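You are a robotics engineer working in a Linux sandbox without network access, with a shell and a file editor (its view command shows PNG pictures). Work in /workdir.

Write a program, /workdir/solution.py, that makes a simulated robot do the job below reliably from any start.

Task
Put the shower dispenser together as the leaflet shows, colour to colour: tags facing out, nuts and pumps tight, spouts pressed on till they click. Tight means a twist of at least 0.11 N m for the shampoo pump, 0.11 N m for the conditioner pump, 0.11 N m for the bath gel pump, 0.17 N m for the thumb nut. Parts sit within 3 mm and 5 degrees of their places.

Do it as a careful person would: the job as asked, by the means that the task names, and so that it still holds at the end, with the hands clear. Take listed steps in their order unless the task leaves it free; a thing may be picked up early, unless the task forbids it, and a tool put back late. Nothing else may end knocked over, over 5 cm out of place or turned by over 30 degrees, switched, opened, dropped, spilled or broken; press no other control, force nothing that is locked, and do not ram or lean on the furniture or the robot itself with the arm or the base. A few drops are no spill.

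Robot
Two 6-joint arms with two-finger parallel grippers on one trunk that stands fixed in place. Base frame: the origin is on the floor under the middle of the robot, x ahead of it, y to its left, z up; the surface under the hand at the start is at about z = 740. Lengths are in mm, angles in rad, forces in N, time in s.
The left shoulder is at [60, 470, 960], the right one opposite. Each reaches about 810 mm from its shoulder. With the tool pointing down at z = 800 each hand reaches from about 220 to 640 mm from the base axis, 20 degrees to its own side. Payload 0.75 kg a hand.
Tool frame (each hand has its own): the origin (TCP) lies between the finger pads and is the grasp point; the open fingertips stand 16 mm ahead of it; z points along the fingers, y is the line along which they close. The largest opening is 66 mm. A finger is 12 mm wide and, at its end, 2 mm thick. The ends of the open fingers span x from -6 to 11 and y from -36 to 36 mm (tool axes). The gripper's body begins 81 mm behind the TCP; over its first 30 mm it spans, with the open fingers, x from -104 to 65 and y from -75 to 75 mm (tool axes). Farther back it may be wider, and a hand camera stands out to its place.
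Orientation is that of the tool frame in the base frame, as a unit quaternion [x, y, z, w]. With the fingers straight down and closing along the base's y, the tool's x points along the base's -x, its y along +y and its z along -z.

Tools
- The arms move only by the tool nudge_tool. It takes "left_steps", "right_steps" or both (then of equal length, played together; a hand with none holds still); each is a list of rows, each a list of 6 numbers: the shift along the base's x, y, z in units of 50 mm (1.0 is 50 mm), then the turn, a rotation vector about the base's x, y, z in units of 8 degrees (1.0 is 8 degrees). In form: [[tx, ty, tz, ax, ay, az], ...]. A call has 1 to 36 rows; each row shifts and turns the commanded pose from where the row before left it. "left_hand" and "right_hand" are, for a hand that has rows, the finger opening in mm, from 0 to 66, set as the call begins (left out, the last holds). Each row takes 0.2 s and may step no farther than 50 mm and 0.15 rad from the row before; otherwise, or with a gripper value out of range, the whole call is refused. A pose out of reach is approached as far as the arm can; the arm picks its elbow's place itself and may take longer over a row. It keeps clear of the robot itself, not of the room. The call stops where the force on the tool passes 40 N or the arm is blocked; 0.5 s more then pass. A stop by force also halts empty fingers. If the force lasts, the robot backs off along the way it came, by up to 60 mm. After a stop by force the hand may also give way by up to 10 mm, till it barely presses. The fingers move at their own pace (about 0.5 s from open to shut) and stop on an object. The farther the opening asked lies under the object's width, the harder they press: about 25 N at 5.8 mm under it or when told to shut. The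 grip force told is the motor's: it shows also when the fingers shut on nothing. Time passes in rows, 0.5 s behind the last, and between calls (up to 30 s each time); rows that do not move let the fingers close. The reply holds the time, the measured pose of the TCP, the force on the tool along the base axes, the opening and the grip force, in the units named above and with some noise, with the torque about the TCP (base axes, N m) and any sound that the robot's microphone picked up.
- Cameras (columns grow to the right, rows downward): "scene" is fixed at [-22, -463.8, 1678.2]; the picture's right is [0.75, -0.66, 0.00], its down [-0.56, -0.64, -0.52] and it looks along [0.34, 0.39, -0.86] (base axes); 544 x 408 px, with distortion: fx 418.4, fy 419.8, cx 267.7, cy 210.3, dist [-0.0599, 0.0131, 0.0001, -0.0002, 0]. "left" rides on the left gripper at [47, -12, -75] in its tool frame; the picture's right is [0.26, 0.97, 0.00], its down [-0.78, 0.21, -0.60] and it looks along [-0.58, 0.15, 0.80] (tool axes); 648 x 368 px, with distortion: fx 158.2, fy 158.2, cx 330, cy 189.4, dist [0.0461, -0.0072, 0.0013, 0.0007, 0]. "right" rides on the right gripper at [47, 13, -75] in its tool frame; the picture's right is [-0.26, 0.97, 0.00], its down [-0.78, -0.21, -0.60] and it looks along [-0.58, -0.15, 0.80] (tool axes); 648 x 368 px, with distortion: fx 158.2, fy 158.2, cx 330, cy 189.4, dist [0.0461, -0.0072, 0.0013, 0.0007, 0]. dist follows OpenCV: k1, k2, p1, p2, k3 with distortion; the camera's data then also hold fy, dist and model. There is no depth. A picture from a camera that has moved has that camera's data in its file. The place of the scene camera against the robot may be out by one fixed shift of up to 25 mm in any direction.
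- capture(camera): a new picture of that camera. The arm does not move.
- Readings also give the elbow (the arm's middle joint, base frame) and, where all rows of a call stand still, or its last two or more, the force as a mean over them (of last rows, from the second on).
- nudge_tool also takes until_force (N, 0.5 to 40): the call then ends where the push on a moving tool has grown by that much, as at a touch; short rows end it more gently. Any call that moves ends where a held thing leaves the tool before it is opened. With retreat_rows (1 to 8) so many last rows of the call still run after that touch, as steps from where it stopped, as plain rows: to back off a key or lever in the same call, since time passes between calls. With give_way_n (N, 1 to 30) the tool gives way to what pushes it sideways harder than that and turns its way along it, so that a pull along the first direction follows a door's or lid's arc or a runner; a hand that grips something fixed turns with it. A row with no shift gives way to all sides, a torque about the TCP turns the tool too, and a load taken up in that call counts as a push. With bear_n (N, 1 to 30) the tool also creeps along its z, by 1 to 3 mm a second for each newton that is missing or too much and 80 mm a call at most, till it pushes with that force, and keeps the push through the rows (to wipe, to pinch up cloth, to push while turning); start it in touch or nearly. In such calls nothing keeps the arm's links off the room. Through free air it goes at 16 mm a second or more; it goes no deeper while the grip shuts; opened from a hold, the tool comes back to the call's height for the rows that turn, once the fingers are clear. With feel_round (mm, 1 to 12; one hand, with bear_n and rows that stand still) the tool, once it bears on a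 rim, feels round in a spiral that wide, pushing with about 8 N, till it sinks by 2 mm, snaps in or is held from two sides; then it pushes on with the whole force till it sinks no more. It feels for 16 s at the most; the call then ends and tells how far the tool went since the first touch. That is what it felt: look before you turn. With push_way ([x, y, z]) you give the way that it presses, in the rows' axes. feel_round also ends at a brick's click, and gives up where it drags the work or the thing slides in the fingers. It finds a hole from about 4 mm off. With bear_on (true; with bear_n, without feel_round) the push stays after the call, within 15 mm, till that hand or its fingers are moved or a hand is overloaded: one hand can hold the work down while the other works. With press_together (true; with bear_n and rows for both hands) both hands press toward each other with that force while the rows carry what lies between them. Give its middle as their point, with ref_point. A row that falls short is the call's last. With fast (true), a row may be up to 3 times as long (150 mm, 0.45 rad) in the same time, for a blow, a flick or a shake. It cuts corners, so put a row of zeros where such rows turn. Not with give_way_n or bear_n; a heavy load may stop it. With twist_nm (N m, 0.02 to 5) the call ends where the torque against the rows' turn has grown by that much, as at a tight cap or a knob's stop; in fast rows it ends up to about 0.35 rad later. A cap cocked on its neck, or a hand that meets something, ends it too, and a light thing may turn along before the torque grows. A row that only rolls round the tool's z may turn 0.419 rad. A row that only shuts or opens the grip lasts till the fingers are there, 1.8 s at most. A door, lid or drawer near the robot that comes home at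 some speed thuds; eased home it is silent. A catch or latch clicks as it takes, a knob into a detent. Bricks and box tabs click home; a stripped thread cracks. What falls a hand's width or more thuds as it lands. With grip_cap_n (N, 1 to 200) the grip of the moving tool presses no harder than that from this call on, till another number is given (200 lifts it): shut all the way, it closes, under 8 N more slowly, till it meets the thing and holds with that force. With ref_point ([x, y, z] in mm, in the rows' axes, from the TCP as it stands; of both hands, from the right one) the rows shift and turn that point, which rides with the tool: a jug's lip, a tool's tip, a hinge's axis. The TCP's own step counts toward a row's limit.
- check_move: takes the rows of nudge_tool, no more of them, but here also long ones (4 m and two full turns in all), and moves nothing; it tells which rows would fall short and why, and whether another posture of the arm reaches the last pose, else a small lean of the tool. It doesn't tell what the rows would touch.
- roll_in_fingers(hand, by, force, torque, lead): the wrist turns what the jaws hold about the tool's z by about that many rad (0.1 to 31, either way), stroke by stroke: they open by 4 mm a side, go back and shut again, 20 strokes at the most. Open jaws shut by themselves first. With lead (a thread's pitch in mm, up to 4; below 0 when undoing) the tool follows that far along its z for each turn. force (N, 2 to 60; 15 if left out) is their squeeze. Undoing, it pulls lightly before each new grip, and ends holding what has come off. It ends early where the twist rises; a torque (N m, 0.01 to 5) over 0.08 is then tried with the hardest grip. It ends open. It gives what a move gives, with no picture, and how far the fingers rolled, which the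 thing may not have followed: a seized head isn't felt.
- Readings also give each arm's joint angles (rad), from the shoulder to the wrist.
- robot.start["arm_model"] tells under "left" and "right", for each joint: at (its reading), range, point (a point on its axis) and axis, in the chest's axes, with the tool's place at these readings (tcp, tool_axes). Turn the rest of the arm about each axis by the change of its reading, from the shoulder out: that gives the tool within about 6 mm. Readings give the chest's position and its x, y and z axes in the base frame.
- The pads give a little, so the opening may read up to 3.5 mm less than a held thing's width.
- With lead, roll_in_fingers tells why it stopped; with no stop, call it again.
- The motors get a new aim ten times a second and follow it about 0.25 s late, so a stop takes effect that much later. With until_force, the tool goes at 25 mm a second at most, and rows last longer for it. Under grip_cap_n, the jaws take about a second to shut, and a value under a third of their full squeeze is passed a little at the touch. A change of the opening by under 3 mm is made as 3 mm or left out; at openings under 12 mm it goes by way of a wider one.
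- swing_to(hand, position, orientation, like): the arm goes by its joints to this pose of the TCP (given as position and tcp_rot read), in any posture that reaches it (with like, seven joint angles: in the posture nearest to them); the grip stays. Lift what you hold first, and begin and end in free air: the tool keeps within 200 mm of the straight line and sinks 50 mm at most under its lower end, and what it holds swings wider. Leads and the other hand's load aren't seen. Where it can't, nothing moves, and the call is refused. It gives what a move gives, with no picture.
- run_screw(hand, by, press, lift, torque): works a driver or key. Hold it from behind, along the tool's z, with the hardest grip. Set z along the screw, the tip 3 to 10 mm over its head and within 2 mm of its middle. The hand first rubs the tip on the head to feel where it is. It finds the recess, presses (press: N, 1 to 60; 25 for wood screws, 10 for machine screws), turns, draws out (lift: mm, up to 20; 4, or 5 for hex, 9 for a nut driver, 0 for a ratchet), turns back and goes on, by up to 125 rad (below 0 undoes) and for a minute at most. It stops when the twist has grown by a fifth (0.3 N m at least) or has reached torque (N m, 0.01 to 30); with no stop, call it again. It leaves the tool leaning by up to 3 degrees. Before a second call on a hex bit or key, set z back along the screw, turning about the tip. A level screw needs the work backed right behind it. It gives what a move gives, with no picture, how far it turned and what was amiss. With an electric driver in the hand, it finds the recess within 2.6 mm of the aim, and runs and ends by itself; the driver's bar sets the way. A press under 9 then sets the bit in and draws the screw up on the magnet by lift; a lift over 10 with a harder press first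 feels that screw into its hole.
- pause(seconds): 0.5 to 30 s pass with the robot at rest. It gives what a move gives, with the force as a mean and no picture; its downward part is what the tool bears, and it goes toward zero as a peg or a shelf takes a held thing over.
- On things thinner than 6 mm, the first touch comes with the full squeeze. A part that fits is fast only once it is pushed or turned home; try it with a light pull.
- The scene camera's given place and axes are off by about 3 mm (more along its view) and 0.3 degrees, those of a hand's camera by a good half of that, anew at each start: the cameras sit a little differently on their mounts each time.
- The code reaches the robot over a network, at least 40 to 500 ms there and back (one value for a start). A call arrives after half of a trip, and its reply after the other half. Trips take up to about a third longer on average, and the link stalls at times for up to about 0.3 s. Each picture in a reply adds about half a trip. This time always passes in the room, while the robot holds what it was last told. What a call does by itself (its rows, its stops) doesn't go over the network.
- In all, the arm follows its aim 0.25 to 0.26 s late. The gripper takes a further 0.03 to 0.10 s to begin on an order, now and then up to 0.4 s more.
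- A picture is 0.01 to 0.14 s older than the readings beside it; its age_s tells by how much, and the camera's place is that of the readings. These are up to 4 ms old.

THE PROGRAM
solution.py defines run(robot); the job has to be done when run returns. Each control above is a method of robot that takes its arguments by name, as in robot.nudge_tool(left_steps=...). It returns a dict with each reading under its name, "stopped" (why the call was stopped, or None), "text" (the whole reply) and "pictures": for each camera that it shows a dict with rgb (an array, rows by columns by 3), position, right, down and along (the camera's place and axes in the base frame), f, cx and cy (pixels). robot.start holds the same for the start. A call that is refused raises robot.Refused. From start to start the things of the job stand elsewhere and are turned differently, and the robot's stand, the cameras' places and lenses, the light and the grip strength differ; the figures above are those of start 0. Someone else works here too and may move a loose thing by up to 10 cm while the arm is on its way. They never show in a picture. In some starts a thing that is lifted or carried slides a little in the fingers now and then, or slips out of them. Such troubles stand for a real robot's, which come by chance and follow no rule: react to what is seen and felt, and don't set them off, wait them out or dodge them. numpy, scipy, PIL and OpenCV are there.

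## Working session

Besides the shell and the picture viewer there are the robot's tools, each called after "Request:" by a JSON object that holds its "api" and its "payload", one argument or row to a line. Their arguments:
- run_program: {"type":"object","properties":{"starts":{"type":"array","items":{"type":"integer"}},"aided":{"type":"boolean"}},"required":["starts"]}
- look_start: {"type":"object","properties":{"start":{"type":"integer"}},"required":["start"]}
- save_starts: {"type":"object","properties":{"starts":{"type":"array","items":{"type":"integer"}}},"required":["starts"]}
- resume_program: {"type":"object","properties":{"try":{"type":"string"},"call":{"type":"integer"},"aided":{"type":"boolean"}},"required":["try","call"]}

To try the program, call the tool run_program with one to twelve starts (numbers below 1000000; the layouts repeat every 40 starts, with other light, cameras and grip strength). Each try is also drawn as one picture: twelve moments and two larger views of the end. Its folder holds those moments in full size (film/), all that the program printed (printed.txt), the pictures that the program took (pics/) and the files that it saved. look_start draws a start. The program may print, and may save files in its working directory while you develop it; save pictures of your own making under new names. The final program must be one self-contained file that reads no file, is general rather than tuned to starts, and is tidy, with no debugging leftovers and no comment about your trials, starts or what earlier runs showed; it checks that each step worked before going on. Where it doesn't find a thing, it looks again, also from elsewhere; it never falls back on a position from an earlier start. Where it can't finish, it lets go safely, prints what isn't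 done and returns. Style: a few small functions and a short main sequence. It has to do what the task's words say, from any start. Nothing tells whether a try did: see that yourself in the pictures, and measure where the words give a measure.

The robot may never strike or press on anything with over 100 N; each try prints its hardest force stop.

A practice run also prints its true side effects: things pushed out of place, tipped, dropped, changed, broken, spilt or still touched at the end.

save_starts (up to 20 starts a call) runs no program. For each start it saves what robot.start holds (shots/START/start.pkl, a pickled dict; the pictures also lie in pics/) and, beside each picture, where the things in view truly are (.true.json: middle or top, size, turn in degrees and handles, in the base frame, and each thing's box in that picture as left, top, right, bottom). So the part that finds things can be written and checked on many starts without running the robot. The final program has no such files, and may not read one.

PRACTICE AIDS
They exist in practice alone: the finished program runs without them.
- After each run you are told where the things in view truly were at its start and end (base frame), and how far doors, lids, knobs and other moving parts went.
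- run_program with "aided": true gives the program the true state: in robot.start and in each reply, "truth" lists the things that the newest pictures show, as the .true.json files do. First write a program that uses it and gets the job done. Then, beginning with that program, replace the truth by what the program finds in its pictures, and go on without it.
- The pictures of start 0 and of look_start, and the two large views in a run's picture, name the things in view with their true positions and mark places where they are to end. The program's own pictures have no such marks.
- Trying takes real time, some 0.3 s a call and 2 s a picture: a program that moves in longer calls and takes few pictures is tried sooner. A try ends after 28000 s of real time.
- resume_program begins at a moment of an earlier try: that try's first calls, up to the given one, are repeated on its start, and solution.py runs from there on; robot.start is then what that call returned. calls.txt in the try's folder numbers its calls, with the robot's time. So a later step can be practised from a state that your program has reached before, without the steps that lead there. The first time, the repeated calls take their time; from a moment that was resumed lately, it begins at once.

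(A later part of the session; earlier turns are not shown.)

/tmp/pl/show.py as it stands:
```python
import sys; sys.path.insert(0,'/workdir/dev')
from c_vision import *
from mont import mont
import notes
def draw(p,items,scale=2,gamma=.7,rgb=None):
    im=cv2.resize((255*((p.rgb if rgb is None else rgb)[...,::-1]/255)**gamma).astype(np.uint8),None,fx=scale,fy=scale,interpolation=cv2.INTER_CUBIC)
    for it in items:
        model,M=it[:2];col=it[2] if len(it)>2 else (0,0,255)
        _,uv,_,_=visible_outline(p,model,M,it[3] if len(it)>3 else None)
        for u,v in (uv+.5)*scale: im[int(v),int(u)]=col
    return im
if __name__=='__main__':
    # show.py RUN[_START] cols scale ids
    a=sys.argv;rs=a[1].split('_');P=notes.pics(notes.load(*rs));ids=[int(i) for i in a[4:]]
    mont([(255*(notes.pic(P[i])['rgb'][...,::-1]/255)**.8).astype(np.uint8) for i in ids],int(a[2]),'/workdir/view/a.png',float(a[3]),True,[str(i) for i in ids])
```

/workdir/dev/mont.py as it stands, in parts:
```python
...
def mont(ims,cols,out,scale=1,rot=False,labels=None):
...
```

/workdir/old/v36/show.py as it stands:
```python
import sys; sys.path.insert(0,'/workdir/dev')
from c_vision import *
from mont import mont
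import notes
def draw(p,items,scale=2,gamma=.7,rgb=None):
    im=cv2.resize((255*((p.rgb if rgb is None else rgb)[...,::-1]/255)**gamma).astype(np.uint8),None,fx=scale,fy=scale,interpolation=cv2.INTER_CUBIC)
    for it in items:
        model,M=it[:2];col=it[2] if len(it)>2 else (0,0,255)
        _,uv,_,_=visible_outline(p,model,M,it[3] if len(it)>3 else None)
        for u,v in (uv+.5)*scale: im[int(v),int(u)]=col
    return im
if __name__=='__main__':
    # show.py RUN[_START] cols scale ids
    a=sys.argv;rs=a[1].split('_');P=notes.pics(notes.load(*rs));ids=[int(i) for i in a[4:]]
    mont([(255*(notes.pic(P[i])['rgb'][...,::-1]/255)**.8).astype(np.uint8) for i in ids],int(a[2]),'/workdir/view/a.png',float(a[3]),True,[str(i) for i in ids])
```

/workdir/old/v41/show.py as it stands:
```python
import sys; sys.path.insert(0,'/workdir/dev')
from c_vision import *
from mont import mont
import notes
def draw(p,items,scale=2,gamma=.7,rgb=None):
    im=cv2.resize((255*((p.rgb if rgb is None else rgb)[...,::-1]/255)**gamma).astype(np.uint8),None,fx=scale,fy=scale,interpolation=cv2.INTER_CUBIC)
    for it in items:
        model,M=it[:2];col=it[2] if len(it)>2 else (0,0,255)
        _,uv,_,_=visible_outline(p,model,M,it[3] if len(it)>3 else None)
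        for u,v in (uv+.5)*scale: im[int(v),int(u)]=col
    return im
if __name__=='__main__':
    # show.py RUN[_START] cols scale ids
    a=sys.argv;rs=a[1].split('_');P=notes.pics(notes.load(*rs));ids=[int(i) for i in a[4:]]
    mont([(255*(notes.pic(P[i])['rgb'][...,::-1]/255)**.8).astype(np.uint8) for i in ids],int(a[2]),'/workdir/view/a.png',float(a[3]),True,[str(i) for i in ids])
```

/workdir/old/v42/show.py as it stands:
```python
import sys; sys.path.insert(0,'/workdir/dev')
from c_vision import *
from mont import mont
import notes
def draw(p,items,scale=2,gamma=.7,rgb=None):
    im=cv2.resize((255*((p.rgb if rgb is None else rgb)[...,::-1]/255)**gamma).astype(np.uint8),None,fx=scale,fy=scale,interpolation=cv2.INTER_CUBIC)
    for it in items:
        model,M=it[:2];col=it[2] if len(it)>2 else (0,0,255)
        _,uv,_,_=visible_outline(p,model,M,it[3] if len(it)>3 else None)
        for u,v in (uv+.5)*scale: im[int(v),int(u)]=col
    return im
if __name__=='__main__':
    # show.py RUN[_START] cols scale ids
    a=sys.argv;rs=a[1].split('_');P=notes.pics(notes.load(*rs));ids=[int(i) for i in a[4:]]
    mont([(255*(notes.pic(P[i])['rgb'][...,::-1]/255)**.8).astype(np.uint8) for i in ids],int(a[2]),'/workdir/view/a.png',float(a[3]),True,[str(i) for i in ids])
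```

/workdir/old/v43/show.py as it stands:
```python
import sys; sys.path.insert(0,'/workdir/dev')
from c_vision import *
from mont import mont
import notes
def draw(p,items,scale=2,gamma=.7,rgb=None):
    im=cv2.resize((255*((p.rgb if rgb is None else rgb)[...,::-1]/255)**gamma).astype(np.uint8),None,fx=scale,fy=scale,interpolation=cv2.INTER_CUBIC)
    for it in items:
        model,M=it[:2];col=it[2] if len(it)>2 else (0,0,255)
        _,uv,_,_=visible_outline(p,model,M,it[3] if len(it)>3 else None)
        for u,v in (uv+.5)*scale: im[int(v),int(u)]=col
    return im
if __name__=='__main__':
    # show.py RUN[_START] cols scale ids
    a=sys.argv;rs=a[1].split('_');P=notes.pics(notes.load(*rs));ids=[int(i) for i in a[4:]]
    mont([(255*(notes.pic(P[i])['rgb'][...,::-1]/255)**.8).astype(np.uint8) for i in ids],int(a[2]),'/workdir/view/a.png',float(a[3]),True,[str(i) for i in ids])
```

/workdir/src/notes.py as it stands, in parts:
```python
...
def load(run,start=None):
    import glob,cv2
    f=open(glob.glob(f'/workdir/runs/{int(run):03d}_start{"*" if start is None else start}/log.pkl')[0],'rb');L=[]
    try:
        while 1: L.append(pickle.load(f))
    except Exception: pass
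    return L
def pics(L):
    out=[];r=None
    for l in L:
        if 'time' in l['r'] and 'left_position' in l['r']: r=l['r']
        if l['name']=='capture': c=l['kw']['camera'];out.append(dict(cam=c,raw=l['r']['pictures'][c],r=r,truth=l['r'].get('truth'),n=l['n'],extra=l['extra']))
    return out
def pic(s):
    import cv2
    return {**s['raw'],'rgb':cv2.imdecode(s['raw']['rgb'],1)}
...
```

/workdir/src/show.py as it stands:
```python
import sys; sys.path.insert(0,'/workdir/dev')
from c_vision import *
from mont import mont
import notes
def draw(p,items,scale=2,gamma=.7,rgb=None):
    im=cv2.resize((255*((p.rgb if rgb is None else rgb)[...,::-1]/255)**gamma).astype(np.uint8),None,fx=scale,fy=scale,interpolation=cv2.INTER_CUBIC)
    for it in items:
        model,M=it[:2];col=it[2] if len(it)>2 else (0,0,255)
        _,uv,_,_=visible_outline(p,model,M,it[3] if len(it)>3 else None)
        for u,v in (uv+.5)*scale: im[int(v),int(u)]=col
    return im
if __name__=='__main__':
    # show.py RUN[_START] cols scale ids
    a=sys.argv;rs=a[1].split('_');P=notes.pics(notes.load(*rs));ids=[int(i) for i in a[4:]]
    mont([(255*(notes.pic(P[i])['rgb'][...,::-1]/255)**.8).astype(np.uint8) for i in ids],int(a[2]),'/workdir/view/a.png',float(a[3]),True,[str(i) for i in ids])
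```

```bash
cd /workdir/src; export OMP_NUM_THREADS=1; cat > mid.py <<'E'
# mid.py RUN cols START:ids ...: the middle part of hand pictures
from show import *
ims=[];labs=[]
for a in sys.argv[3:]:
    s,ids=a.split(':');P=notes.pics(notes.load(sys.argv[1],s))
    for i in map(int,ids.split(',')): ims.append((255*(notes.pic(P[i])['rgb'][:260,190:470,::-1]/255)**.7).astype(np.uint8));labs.append(f'{s}:{i}')
mont(ims,int(sys.argv[2]),'/workdir/view/a.png',1,True,labs)
E
python3 mid.py 45 6 102:106,107,108,109,110,111 107:108,109,110,111,112,113 109:97,98,99,100,101,102
```

```text
(no output)
```

View /workdir/view/a.png

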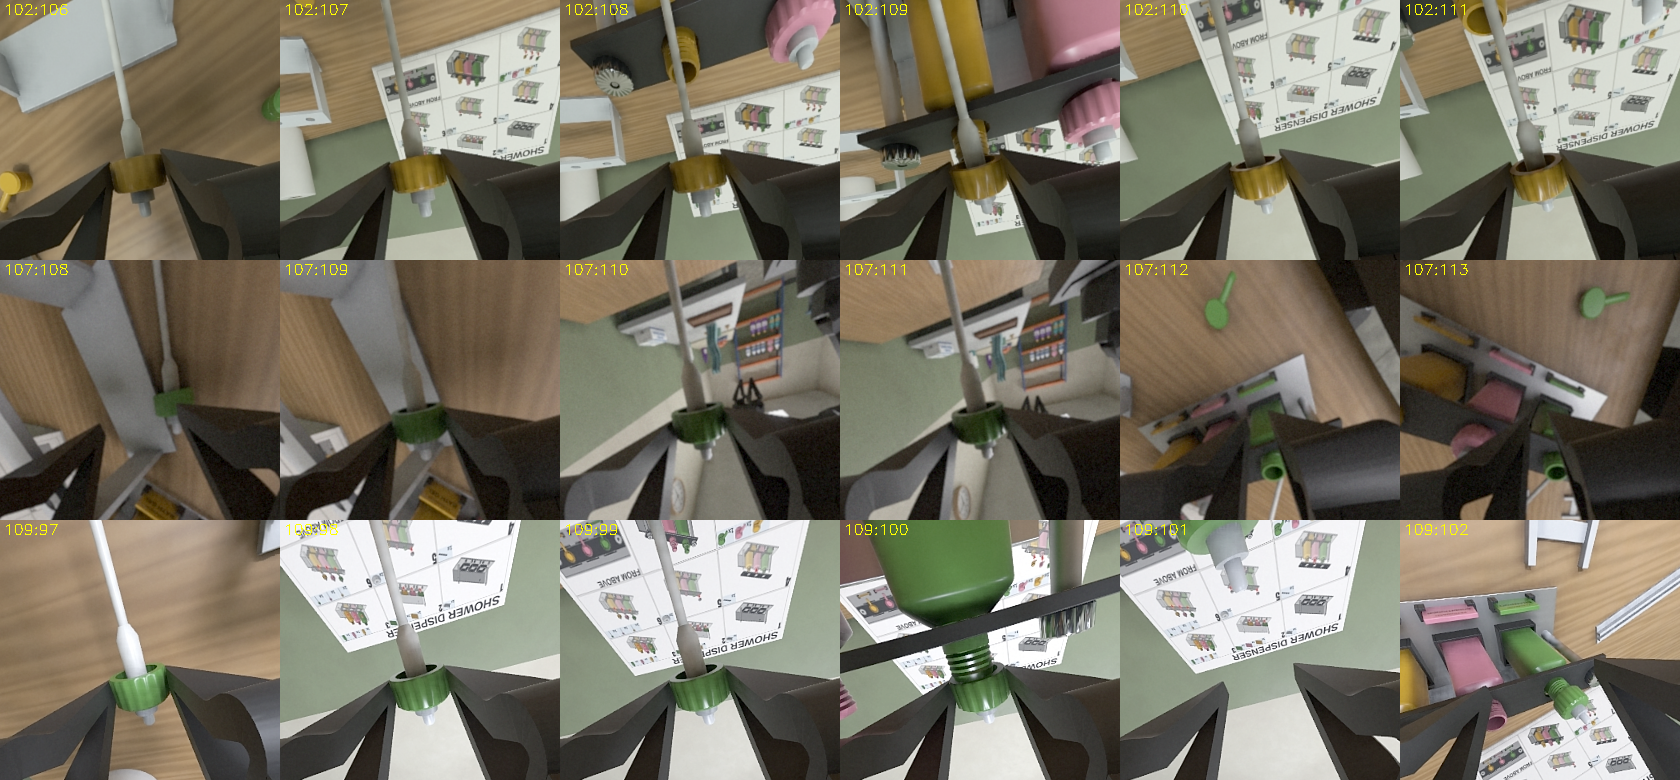

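```bash
cd /workdir; ls; ls src; wc -l src/[a-h]_*.py; cat src/cfg.json
```

```text
dev
old
pics
runs
shots
solution.py
src
start0
view
__pycache__
a_kin.py
b_models.py
build.py
c_vision.py
cfg.json
ck.py
crop.py
d_arm.py
data.py
dev_wrapper.py
dry.py
e.py
e_plan.py
ed.py
exp.py
f_bench.py
fake.py
final.py
g_job.py
gr.py
gr2.py
hook1.py
hook2.py
ins.py
mid.py
mkfound.py
notes.py
nt.sh
par.sh
pp.py
raw.py
replay.py
show.py
sm.py
stock.py
t_edge.py
t_k.py
t_k2.py
t_lm.py
t_nut.py
t_plan.py
t_scan.py
t_shape.py
t_sp.py
t_sp2.py
t_sp3.py
t_tag.py
t_top.py
tk.py
top.py
tp.sh
tr.py
why.py
   140 src/a_kin.py
   290 src/b_models.py
   351 src/c_vision.py
   263 src/d_arm.py
   374 src/e_plan.py
   233 src/f_bench.py
   565 src/g_job.py
  2216 total
{}
```

```bash
cd /workdir; cat src/g_job.py
```

```text
from f_bench import *  # DEV
from notes import compare, checkpoint  # DEV

# ---------------------------------------------------------------- close looks


def around(pose, reach):
    x, y = pose[:2, 3]
    return x - reach, x + reach, y - reach, y + reach


def locate(bench, picture, thing):
    """Bring the pose of a loose thing up to date from a close picture; it becomes None if the thing is gone."""
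    view, old = bench.view(picture, thing), thing.pose
    fits = [fit_on_table([view], thing, old, 5)]
    if fits[0].share < 0.75:
        found = Finder([picture], [inv(view[1])], around(old, 24)).scan(thing, shift(*-old[:2, 3], -TABLE) @ old, 3)
        fits += [fit_on_table([view], thing, pose, 5) for _, pose in found]
    fit = max(fits, key=Fit.worth)
    note('locate', thing.name, fit.share, fit.count, gap(old, fit.pose) / UNITS, compare(bench, thing, fit.pose))  # DEV
    if fit.share > 0.5:
        thing.last_seen, thing.pose = old, thing.turned_like(fit.pose, old)
    else:
        thing.lose()
        find_things(bench, [picture], [thing], around(old, 130))


def look_round(bench, thing, spot):
    """Look from low down and from up to three sides for a thing that is still missing."""
    arm = min(bench.arms, key=lambda arm: norm(spot[:3, 3] - SHOULDER[arm.side]))
    way, pictures = bearing(arm, spot[:, 3]), []
    for aside in (0, 0.8, -0.8):
        if thing.pose is None:
            eye = np.r_[spot[:2, 3], TABLE] + apply(turn(2, way + aside), (-60, 0, 175))
            pictures += look_from(bench, stances(arm, eye, way + aside) + stances(arm, eye + 70 * UP, way + aside))
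            find_things(bench, pictures, [thing] * (len(pictures) > 1), around(spot, 170))


def search(bench, thing):
    """Look for a thing round where it was last seen, then all over the table, then from lower down, then under the pumps."""
    if thing.last_seen is not None:
        look_round(bench, thing, thing.last_seen)
        if thing.pose is None:
            take_stock(bench)
    for x, y in product((300, 550), (-400, -150, 150, 400)):
        look_round(bench, thing, on_table(x, y, 0))
    for pump, spot in [(part, part.pose) for part in bench.loose_parts() if isinstance(part, Pump)]:
        if thing.pose is None and isinstance(thing, Nut):
            with suppress(OutOfReach):
                move_aside(bench, pump)
                look_round(bench, thing, spot)
    if thing.pose is None:
        raise Trouble(f"the {thing.name} is not to be seen")


def ink(picture, pose, low, high):
    """How dark the darkest line is between two heights on the front of a tag at a pose in the camera's frame."""
    face = np.stack(np.meshgrid(np.arange(-14, 15), -2, np.arange(low - 7, high + 8), indexing="ij"), -1)[:, 0]
    light = np.log(sample(picture.rgb, picture.pixels(apply(pose, face))).sum(2) + 20.0).mean(0)
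    return max(min(light[k - 7:k].max(), light[k:k + 8].max()) - light[k] for k in range(7, len(light) - 7))


def read_tag(bench, tag):
    """Find out which face of a tag bears the print, looking first at the likelier one, and flip its pose to suit."""
    front = np.array([-1, 0, 0]) if tag.last_seen is None else -tag.pose[:3, 1]
    tag.pose = max((tag.pose @ spin for spin in spins(2)), key=lambda pose: -pose[:3, 1] @ (front + 2 * UP))
    for side in (-1, 1):
        for picture in look_at(bench, apply(tag.pose, tag.model.centre), side * tag.pose[:3, 1]):
            locate(bench, picture, tag)
            if tag.pose is None:
                return
            frame, lying = inv(bench.calibration.camera(picture)), abs(tag.pose[2, 1]) > 0.7
            facing = [tag.pose @ flip for flip in tag.flips if inv(frame @ tag.pose @ flip)[1, 3] < 0]
            pose = max(facing, key=lambda pose: pose[2, 2] * (not lying) + ink(picture, frame @ pose, 25, 29) - ink(picture, frame @ pose, 5, 9))
            note('ink', side, ink(picture, frame @ pose, 14, 22))  # DEV
            printed = ink(picture, frame @ pose, 14, 22) > 0.08
            if printed or lying:
                tag.pose = pose if printed else pose @ turn(2, np.pi)
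                return


def study_grip(bench, arm, turned=0.07):
    """Measure how the held thing sits in the fingers, in which a spout may have turned by that angle; gives the picture."""
    picture, thing, hand = arm.look(), arm.held, inv(bench.calibration.mount(arm))
    old = arm.in_hand  # DEV
    if isinstance(thing, (Nut, Spout)):
        spread = [2, 0.4, 0.7, 0.03, 0] if isinstance(thing, Nut) else [2, 0.4, 2, 0.15, turned]
        arm.in_hand = fit_by_contrast(picture, hand, thing.model, arm.in_hand, spread)
    else:
        arm.in_hand = fit_by_edges((picture, hand, bench.view(picture)[2]), thing, arm.in_hand)
    note('in hand', thing.name, six_of(inv(PADS) @ arm.in_hand @ inv(old) @ PADS) / UNITS)  # DEV
    picture.screens.append((thing.model, hand @ arm.in_hand))
    return picture


def check_seat(bench, part):
    """Make sure by a picture that a part sits where it has been put."""
    def seated(picture):
        watch_holder(bench, picture)
        view = bench.view(picture, part)
        fit = Fit([view], part.model, part.pose, [1.5, 1.5, 1 + part.thread / 2, 0.02, 0.02, 0.04])
        miss = six_of(inv(part.pose) @ part.turned_like(fit.pose, part.pose))
        note('seat', part.name, fit.share, fit.count, miss / UNITS, compare(bench, part, part.pose))  # DEV
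        return fit.share > 0.4 and norm(miss[:3]) < 4.5 + part.thread / 2 and norm(miss[3:]) < 6 * DEG

    if not any(seated(arm.look()) for arm in bench.arms if not arm.parked):
        normals = -bench.holder.pose[:3, 1], UP, bench.holder.pose[:3, 1]
        if not any(seated(picture) for normal in normals for picture in look_at(bench, apply(part.pose, part.model.points[0]), normal)):
            part.lose()
            raise Trouble(f"the {part.name} does not sit right")


# ---------------------------------------------------------------- handling


def above(hold):
    return hold.arm.joints(shift(*hold.way) @ hold.pose @ hold.grip)


def choose(bench, thing, plan):
    """The first of the ways to move a thing, as plan(room, holds) gives them, for which the arm finds its routes."""
    room = bench.room(thing)
    holds = [Hold(0, arm, inv(arm.in_hand), arm.opening + 1.5) for arm in bench.arms if arm.held is thing]
    options = list(plan(room, holds or list(takes(room, all_holds(bench.arms, thing), thing, thing.pose))))
    for tries, put in product((0, 400), options):
        arm, start = put.arm, put.arm.q if holds else above(put.then)
        if route(room, arm, start, above(put), put.width, thing, inv(put.grip), tries):
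            if holds or route(bench.room(), arm, arm.q, start, min(66, put.width + WIDE), tries=tries):
                note('chose', thing.name, arm.side, put.cost, put.width, put.pose[:3, 3], leaning(put.pose @ put.grip) / 1.2 / DEG, tries)  # DEV
                return put
    raise OutOfReach(f"no hand can move the {thing.name}")


def approach(bench, thing, plan):
    """Bring a hand over a thing till a close picture shows it there; gives how to take it and where to put it."""
    for _ in range(5):
        if thing.pose is None:
            search(bench, thing)
        if isinstance(thing, Tag):
            read_tag(bench, thing)
        elif take_cost(bench.arms, bench.room(thing).poses, thing) > AWKWARD:
            for picture in look_at(bench, apply(thing.pose, thing.model.centre), UP):
                locate(bench, picture, thing)
        if thing.pose is None:
            continue
        lay_bare(bench, thing)
        put = choose(bench, thing, plan)
        travel(bench, put.arm, above(put.then), min(66, put.width + WIDE))
        locate(bench, put.arm.look(), thing)
        for hold in takes(bench.room(thing), [put.then], thing, thing.pose) if thing.pose is not None else ():
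            if norm(gap(hold.pose @ hold.grip, put.then.pose @ put.grip) * [1, 1, 1, 50, 50, 50]) < 12:
                return hold, put
    raise Trouble(f"the {thing.name} does not stay where it is seen")


def grasp(hold):
    arm, tool = hold.arm, hold.pose @ hold.grip
    arm.go(shift(*hold.way * 0.7) @ tool)
    arm.go(shift(*unit(hold.way) * 3) @ tool, 15)
    arm.settle(tool, 1.0)
    arm.jaws(0)
    note('grasp', hold.width, arm.opening, arm.grip, six_of(inv(tool) @ arm.tool()) / UNITS)  # DEV
    if not max(0.8, hold.width - 4.5) < arm.opening < hold.width + 3:
        raise Trouble("the fingers did not shut as they should")


def pick_up(bench, thing, hold):
    arm = hold.arm
    grasp(hold)
    x, _, z = (inv(arm.tool()) @ hold.pose @ hold.grip)[:3, 3]
    arm.hold(thing, shift(x, 0, z) @ inv(hold.grip))
    thing.pose = None
    arm.go(shift(*hold.way) @ hold.pose @ hold.grip, 12)
    study_grip(bench, arm, 0.15)


def height_over(arm, tool):
    return (arm.tool() @ PADS - tool @ PADS)[2, 3]


def sink(arm, tool, floor):
    """Lower the held part step by step, till it is down to a height over a pose or sinks no more; gives its height."""
    before, height = np.inf, height_over(arm, tool)
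    while floor < height < before - 1:
        arm.go(shift(z=height - 3) @ tool, 3, 2)
        before, height = height, height_over(arm, tool)
    note('sink', gap(tool, arm.tool()) / UNITS)  # DEV
    return height


def gauge(arm, tool, ledge):
    """Touch the stud with the nut off its middle; gives the tool pose that this shows to be right.

    A nut that touches much too soon has slid away from the camera, which a picture hardly shows.
    """
    beside = shift(*6 * tool[:2, 1]) @ tool
    arm.go(shift(z=ledge + 9) @ beside, 15)
    arm.settle(shift(z=ledge + 8) @ beside)
    arm.go(shift(z=ledge + 2) @ beside, 3, 0)
    early = sink(arm, beside, ledge - 9) - ledge
    if abs(early) > 8:
        raise Trouble(f"the {arm.held.name} does not meet its stud")
    arm.go(shift(z=ledge + early + 7) @ beside, 5)
    sight = unit((tool @ arm.in_hand - tool @ arm.mount)[:3, 3])
    return shift(*sight[:2] * max(0, early - 1.5) / min(sight[2], -0.7), early) @ tool


def pass_ledge(arm, tool, ledge):
    """Lower the held part into an opening, feeling round for it if the part catches."""
    part, floor = arm.held, max(0, ledge - 30)
    arm.go(shift(z=ledge + 6) @ tool, 15)
    arm.settle(shift(z=ledge + 5.5) @ tool, 0.7)
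    arm.go(shift(z=ledge - 2) @ tool, 3, 0)
    height = sink(arm, tool, floor - 5)
    for size, rock in ((0.7, 0), (1, 0.7), (1.3, 2.5), (0.7, 1.5), (1.7, 0), (0, 0)):
        if height < -4:
            break
        if height < floor + part.proud and (floor or norm(gap(tool, arm.tool())[:2]) < 7):
            return
        if size:
            arm.rake(shift(z=height_over(arm, tool) - 0.5) @ tool, size * part.feel, rock / part.model.corners[:, 0].max())
            dropped = height_over(arm, tool) < height - 1.5
            note('raked', size, gap(tool, arm.tool()) / UNITS)  # DEV
            height = sink(arm, shift(*gap(tool, arm.tool())[:2] * dropped) @ tool, floor - 5)
    if not (isinstance(part, Pump) and height < ledge + 7 < 20):
        raise Trouble(f"the {part.name} does not go in")


def press_home(bench, arm, goal):
    """Turn a spout to the front and press till it clicks; from then on it must not be twisted, or its pump comes loose."""
    for _ in range(3):
        pose = arm.tool() @ arm.in_hand
        angle = gap(pose, goal)[5]
        note('yaw', angle / DEG, compare(bench, arm.held, pose))  # DEV
        if abs(angle) < 1.2 * DEG:
            break
        arm.go(pose @ turn(2, angle) @ inv(arm.in_hand), 5, 1.5)
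        study_grip(bench, arm, 0.02)
    tool = shift(z=-2) @ arm.tool()
    for push in (9, 13, 17, 22, 28):
        if "snap" not in arm.sounds:
            arm.follow(arm.path([tool] * 2), -push * UP)
            note('press', push, gap(tool, arm.tool()) / UNITS, arm.reply[arm.side + '_wrist_force'], arm.sounds)  # DEV
    arm.relax()
    if "snap" not in arm.sounds:
        raise Trouble(f"the {arm.held.name} does not click")


def release(arm):
    thing, rise = arm.held, way_up(arm.held, arm.tool() @ arm.in_hand, inv(arm.in_hand))
    thing.pose = arm.tool() @ arm.in_hand
    arm.hold(None)
    arm.jaws(min(66, arm.opening + 1.5 + NARROW))
    arm.go(shift(*rise) @ arm.tool(), 15)


def put_in(bench, arm, goal):
    """Put the held part on the holder and let go of it once it is down."""
    part, seat = arm.held, inv(bench.calibration.holder()) @ goal
    travel(bench, arm, arm.joints(shift(*way_up(part, goal, inv(arm.in_hand), part.ledges)) @ goal @ inv(arm.in_hand)))
    check_holder(bench, study_grip(bench, arm))
    note('hover', compare(bench, part, arm.tool() @ arm.in_hand))  # DEV
    goal, arm.sounds = bench.calibration.holder() @ seat, ""
    arm.tries += 1
    for ledge in part.ledges:
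        tool = goal @ inv(arm.in_hand)
        pass_ledge(arm, gauge(arm, tool, ledge) if isinstance(part, Nut) else tool, ledge)
        study_grip(bench, arm, 0.035)
        note('passed', tilt_of(arm.tool() @ arm.in_hand) / DEG, compare(bench, part, arm.tool() @ arm.in_hand))  # DEV
        if tilt_of(arm.tool() @ arm.in_hand) > 16 * DEG:
            raise Trouble(f"the {part.name} has tipped over in the fingers")
    if isinstance(part, Spout):
        press_home(bench, arm, goal)
    part.seat, part.turned = seat, 0.0
    release(arm)
    note('placed', compare(bench, part, bench.calibration.holder() @ seat))  # DEV


def put_down(bench, arm, spot):
    """Set the held thing down on the table."""
    tool = shift(z=-SET_DOWN) @ spot @ inv(arm.in_hand)
    travel(bench, arm, arm.joints(shift(*way_up(arm.held, spot, inv(arm.in_hand))) @ tool))
    arm.go(shift(z=7) @ tool, 15)
    arm.go(shift(z=-2) @ tool, 3, 2)
    note('set down', gap(tool, arm.tool()) / UNITS)  # DEV
    release(arm)


def stroke(arm, axis, grip, first, last, part, slowly):
    """Grip a part anew and turn it, fast while it is far from the thread's end; tells whether the twist stopped it."""
    arm.swing(axis, grip, arm.angle_round(axis, grip, first, last), first, 0.4)
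    arm.settle(axis @ turn(2, first) @ grip, 1.8)
    arm.jaws(0)
    if abs(arm.opening + 1 - part.hold[1]) > 3.5:
        part.missed += 1
        if part.missed % 2 == 0:
            part.lose()
        raise Moved(f"the {part.name} is not between the fingers")
    span, step = (0.9, 0.04) if slowly else (first - last, 0.4) if part.turned + first - last < part.whole_turn() - 1.2 else (5, 0.14)
    try:
        arm.swing(shift(z=-1.5) @ axis, grip, first, max(last, first - span), step, twist_nm=part.twists[slowly])
    except Stopped:
        if "torque" not in arm.reply["stopped"]:
            raise
    turned, tight = first - arm.angle_round(axis, grip, first, last), bool(arm.reply["stopped"])
    note('stroke', turned, tight, arm.opening, gap(axis @ turn(2, first - turned) @ grip, arm.tool())[:5] / UNITS[:5], arm.reply[arm.side + '_moment'], arm.sounds)  # DEV
    part.turned += max(turned, 0.1)
    arm.jaws(part.hold[1] + NARROW)
    return tight


def screw_tight(bench, part):
    """Run a part down its thread till the twist grows, then tighten it slowly."""
    worth, *choice = best_stroke(bench.room(part), bench.arms, part, bench.calibration.holder() @ part.place)
    if not worth:
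        raise OutOfReach(f"no hand can turn the {part.name}")
    arm, grip, first, last = choice
    note('screw', arm.side, leaning(grip) / 1.2 / DEG, first - last)  # DEV
    travel(bench, arm, arm.joints(shift(z=40) @ bench.calibration.holder() @ part.place @ turn(2, first) @ grip), part.hold[1] + NARROW)
    check_holder(bench, arm.look())
    arm.go(shift(z=part.thread) @ bench.calibration.holder() @ part.place @ turn(2, first) @ grip, 12)
    strokes = stops = 0
    while stops < 2 or stops < 5 and part.turned < part.whole_turn() - 2:
        part.seat = shift(z=0.6 * part.thread * max(0, 1 - part.turned / part.whole_turn())) @ part.place
        tight = stroke(arm, bench.calibration.holder() @ part.seat, grip, first, last, part, stops > 0)
        strokes, stops = strokes + 1, (stops + 1) * tight
        if part.turned > 1.3 * part.whole_turn() + 8:
            part.turned = 0.0
            raise Trouble(f"the {part.name} does not get tight")
        if strokes % 3 == 0:
            check_holder(bench, arm.look(), 1.5)
    note('screwed', part.turned / 2 / np.pi, compare(bench, part, bench.calibration.holder() @ part.place))  # DEV
    part.seat = part.place
    arm.go(shift(z=45) @ arm.tool(), 15)


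def fetch(bench, part, plan):
    """Get a part into a hand; gives where to put it."""
    if any(arm.held is part for arm in bench.arms):
        return choose(bench, part, plan)
    hold, put = approach(bench, part, plan)
    pick_up(bench, part, hold)
    return put


def bring(bench, part):
    """Take a part to its place on the holder: by way of the table if it is far, or would not go in as it is held."""
    def goal():
        return bench.calibration.holder() @ part.place @ shift(z=part.thread)

    if any(arm.held is part and arm.tries > (not isinstance(part, Nut)) for arm in bench.arms):
        with suppress(OutOfReach):
            move_aside(bench, part)
    for _ in range(4):
        put = fetch(bench, part, lambda room, holds: transfers(room, bench.arms, holds, part, goal()))
        if norm(gap(put.pose, goal())[:3]) < 1:
            return put_in(bench, put.arm, put.pose)
        put_down(bench, put.arm, put.pose)
    raise Trouble(f"the {part.name} cannot be brought to its place")


# ---------------------------------------------------------------- making room


def move_aside(bench, part, way=()):
    """Put a part where it is easy to take and not in the holder's way."""
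    def plan(room, holds):
        later = Room(room.poses + [(Dispenser, pose) for pose in (bench.holder.pose, *way[::-3])], room.edge)
        return set_downs(later, holds, part, usual_holds(bench.arms, part), (380, 0.8 * SHOULDER[holds[0].arm.side][1])) if holds else []

    put = fetch(bench, part, plan)
    put_down(bench, put.arm, put.pose)


def drag(bench, thing, hold, way):
    """Slide the holder or the pump stand over the table, pulling as hard as it takes."""
    arm, pull = hold.arm, np.zeros(3)
    note('drag', thing.name, arm.side, hold.grip[:3, 3], gap(way[0], way[-1]) / UNITS)  # DEV
    travel(bench, arm, above(hold), min(66, hold.width + WIDE))
    if thing is bench.holder:
        check_holder(bench, arm.look())
    grasp(hold)
    for pose in way[1:] + way[-1:] * 4:
        if norm(gap(arm.tool(), way[-1] @ hold.grip)[:2]) > 4:
            arm.follow(arm.path(line(arm.tool(), pose @ hold.grip, 6)), pull)
            pull += 0.12 * gap(arm.tool(), pose @ hold.grip)[:3] * [1, 1, 0]
            pull *= min(1, 14 / norm(pull))
            note('pull', pull, gap(arm.tool(), pose @ hold.grip) / UNITS)  # DEV
    arm.relax()
    arm.hold(thing, inv(hold.grip))
    release(arm)
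    if thing is bench.holder:
        bench.calibration.loosen_holder(0, thing.pose)
        find_holder_again(bench)


def pull_holder(bench, hold, way):
    for part in in_the_way(bench.loose_parts(), way):
        move_aside(bench, part, way)
    drag(bench, bench.holder, hold, way)


def blockers(bench, part):
    """The things that have to make way before a part can be taken."""
    others = sorted(bench.known(part), key=lambda thing: (isinstance(thing, (Holder, PumpStand)), norm(gap(thing.pose, part.pose)[:2])))[::-1]
    if take_cost(bench.arms, bench.room(part).poses, part) < AWKWARD:
        return []
    movable = [thing for thing in others if isinstance(thing, PumpStand) or thing in bench.loose_parts() or (thing,) == bench.built()]
    stay, found = [(thing, thing.pose) for thing in others if thing not in movable], []
    limit = max(AWKWARD, take_cost(bench.arms, stay, part) + 6)
    for thing in movable:
        if norm(gap(thing.pose, part.pose)[:2]) > 300 or take_cost(bench.arms, [*stay, (thing, thing.pose)], part) < limit:
            stay.append((thing, thing.pose))
        else:
            found.append(thing)
    return found[::-1]


def clear_away(bench, thing, part):
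    """Move a thing that keeps the hands from a part."""
    if thing is bench.stand:
        thing.first_pose = thing.pose if thing.first_pose is None else thing.first_pose
        for _, hold, way in stand_shifts(bench.room(), bench.arms, thing, part)[:1]:
            drag(bench, thing, hold, way)
    elif thing is bench.holder:
        fixed = [(other, other.pose) for other in bench.known() if isinstance(other, Fixture)]
        options = islice(pulls(bench.room(), bench.arms, thing, bench.loose_parts()), 40)
        options = [(cost + take_cost(bench.arms, [*fixed, (thing, way[-1])], part), hold, way) for cost, hold, way in options if not in_the_way([part], way)]
        for _, hold, way in sorted(options, key=itemgetter(0))[:1]:
            pull_holder(bench, hold, way)
    else:
        move_aside(bench, thing)


def lay_bare(bench, part):
    """Move away whatever keeps the hands from a part, as far as that can be done."""
    bench.waiting.append(part)
    for thing in blockers(bench, part):
        note('blocked', part.name, 'by', thing.name)  # DEV
        if thing not in bench.waiting:
            with suppress(OutOfReach):
                clear_away(bench, thing, part)
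    bench.waiting.pop()


def make_room(bench):
    """Draw the holder within easy reach, and fetch the parts that lie on it or that it would hide once it is full."""
    if bench.built() != (bench.holder,): return  # DEV
    for _ in range(4):
        best = next(pulls(bench.room(), bench.arms, bench.holder, bench.loose_parts()), [np.inf])
        note('remoteness', remoteness(bench.holder.pose, bench.loose_parts()), best[0])  # DEV
        if best[0] > remoteness(bench.holder.pose, bench.loose_parts()):
            break
        pull_holder(bench, *best[1:])
    for part in bench.loose_parts():
        later = [(thing, thing.pose) for thing in bench.known() if isinstance(thing, Fixture) and not isinstance(thing, PumpStand)]
        hidden = isinstance(part, (Nut, Pump, Spout)) and take_cost(bench.arms, [*later, (Dispenser, bench.holder.pose)], part) > AWKWARD
        if hidden or in_the_way([part], [bench.holder.pose]):
            note('early', part.name, hidden)  # DEV
            with suppress(OutOfReach):
                move_aside(bench, part)


def put_stand_back(bench):
    stand, first = bench.stand, bench.stand.first_pose
    if first is not None and norm(gap(stand.pose, first)[:2]) > 38:
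        near = [pose for pose in line(stand.pose, first, 8) if norm(gap(pose, first)[:2]) < 36]
        for hold, way in slides(bench.room(), bench.arms, stand, near[::-1]):
            return drag(bench, stand, hold, way)
        raise OutOfReach("no hand can put the pump stand back")


# ---------------------------------------------------------------- the job


def back_off(bench):
    """After a trouble: note what has left the fingers, and take the working hand out, upward or along the fingers."""
    for arm in bench.arms:
        if not arm.parked:
            if arm.held is not None and ("left the tool" in str(arm.reply["stopped"]) or arm.opening < max(0.8, arm.held_width - 8)):
                arm.held.last_seen = arm.tool() @ arm.in_hand
                arm.hold(None)
            if arm.held is None:
                arm.jaws(min(66, arm.opening + NARROW))
            room, tool = bench.room(), arm.tool()
            rise = (45 if arm.held is None else max(arm.held.ledges) + 25) - max(0, tool[2, 3] - TABLE - 150)
            paths = [arm.path([shift(*way * k) @ tool for k in np.arange(0, max(1, rise), 8)]) for way in (UP, 0.2 * UP - tool[:3, 2])]
            free = [min(room.clearance(arm, q, arm.opening) for q in path[len(path) // 2:]) for path in paths]
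            arm.follow(paths[int(free[0] < min(2, free[1]))])


def recover(bench, part=None):
    """After a trouble, get back to where work on a part can begin anew."""
    bench.waiting.clear()
    back_off(bench)
    if isinstance(bench.trouble, Moved):
        find_holder_again(bench)
    for arm in bench.arms:
        if arm.held not in (None, part):
            move_aside(bench, arm.held)
    if isinstance(bench.trouble, OutOfReach) and part in bench.loose_parts():
        part.lose()
    bench.trouble = None


def persist(bench, work, *what, attempts=8):
    """Do a piece of work, and after a trouble try it again from where things stand."""
    for _ in range(attempts):
        try:
            if bench.trouble:
                recover(bench, *what)
            return work(bench, *what)
        except Trouble as trouble:
            note('TROUBLE', trouble)  # DEV
            bench.trouble = trouble
            checkpoint(bench, None)  # DEV
    raise bench.trouble


def install(bench, part):
    if part.seat is None:
        bring(bench, part)
    if not isinstance(part, (Nut, Spout)):
        check_seat(bench, part)
    if part.thread:
        screw_tight(bench, part)
    part.done = True


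def next_part(bench, step):
    """Of a step's parts that are left, one that lies free and belongs farthest from the hand on its side."""
    def urgency(part):
        if part.pose is None:
            return 0
        shoulder = SHOULDER["left" if part.pose[1, 3] > 0 else "right"]
        return norm((bench.holder.pose @ part.place)[:3, 3] - shoulder) - 200 * covered(bench.room(part).poses, part)
    return max((part for part in step if not part.done), key=urgency, default=None)


def assemble(bench):
    checkpoint(bench, bench.holder)  # DEV
    with suppress(Trouble):
        for part in chain(*bench.steps):
            if part.pose is None:
                persist(bench, search, part, attempts=2)
    with suppress(Trouble):
        persist(bench, make_room)
    for step in bench.steps:
        while part := next_part(bench, step):
            checkpoint(bench, part)  # DEV
            persist(bench, install, part)


def run(robot):
    bench = Bench(robot)
    try:
        persist(bench, get_bearings, attempts=3)
        assemble(bench)
    except Trouble as trouble:
        print(f"Stopped: {trouble}. Not done:", ", ".join(part.name for part in chain(*bench.steps) if not part.done))
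    for tidy_up in (put_stand_back, park):
        try:
            persist(bench, tidy_up)
        except Trouble as trouble:
            print(f"Not tidied up: {trouble}.")
```

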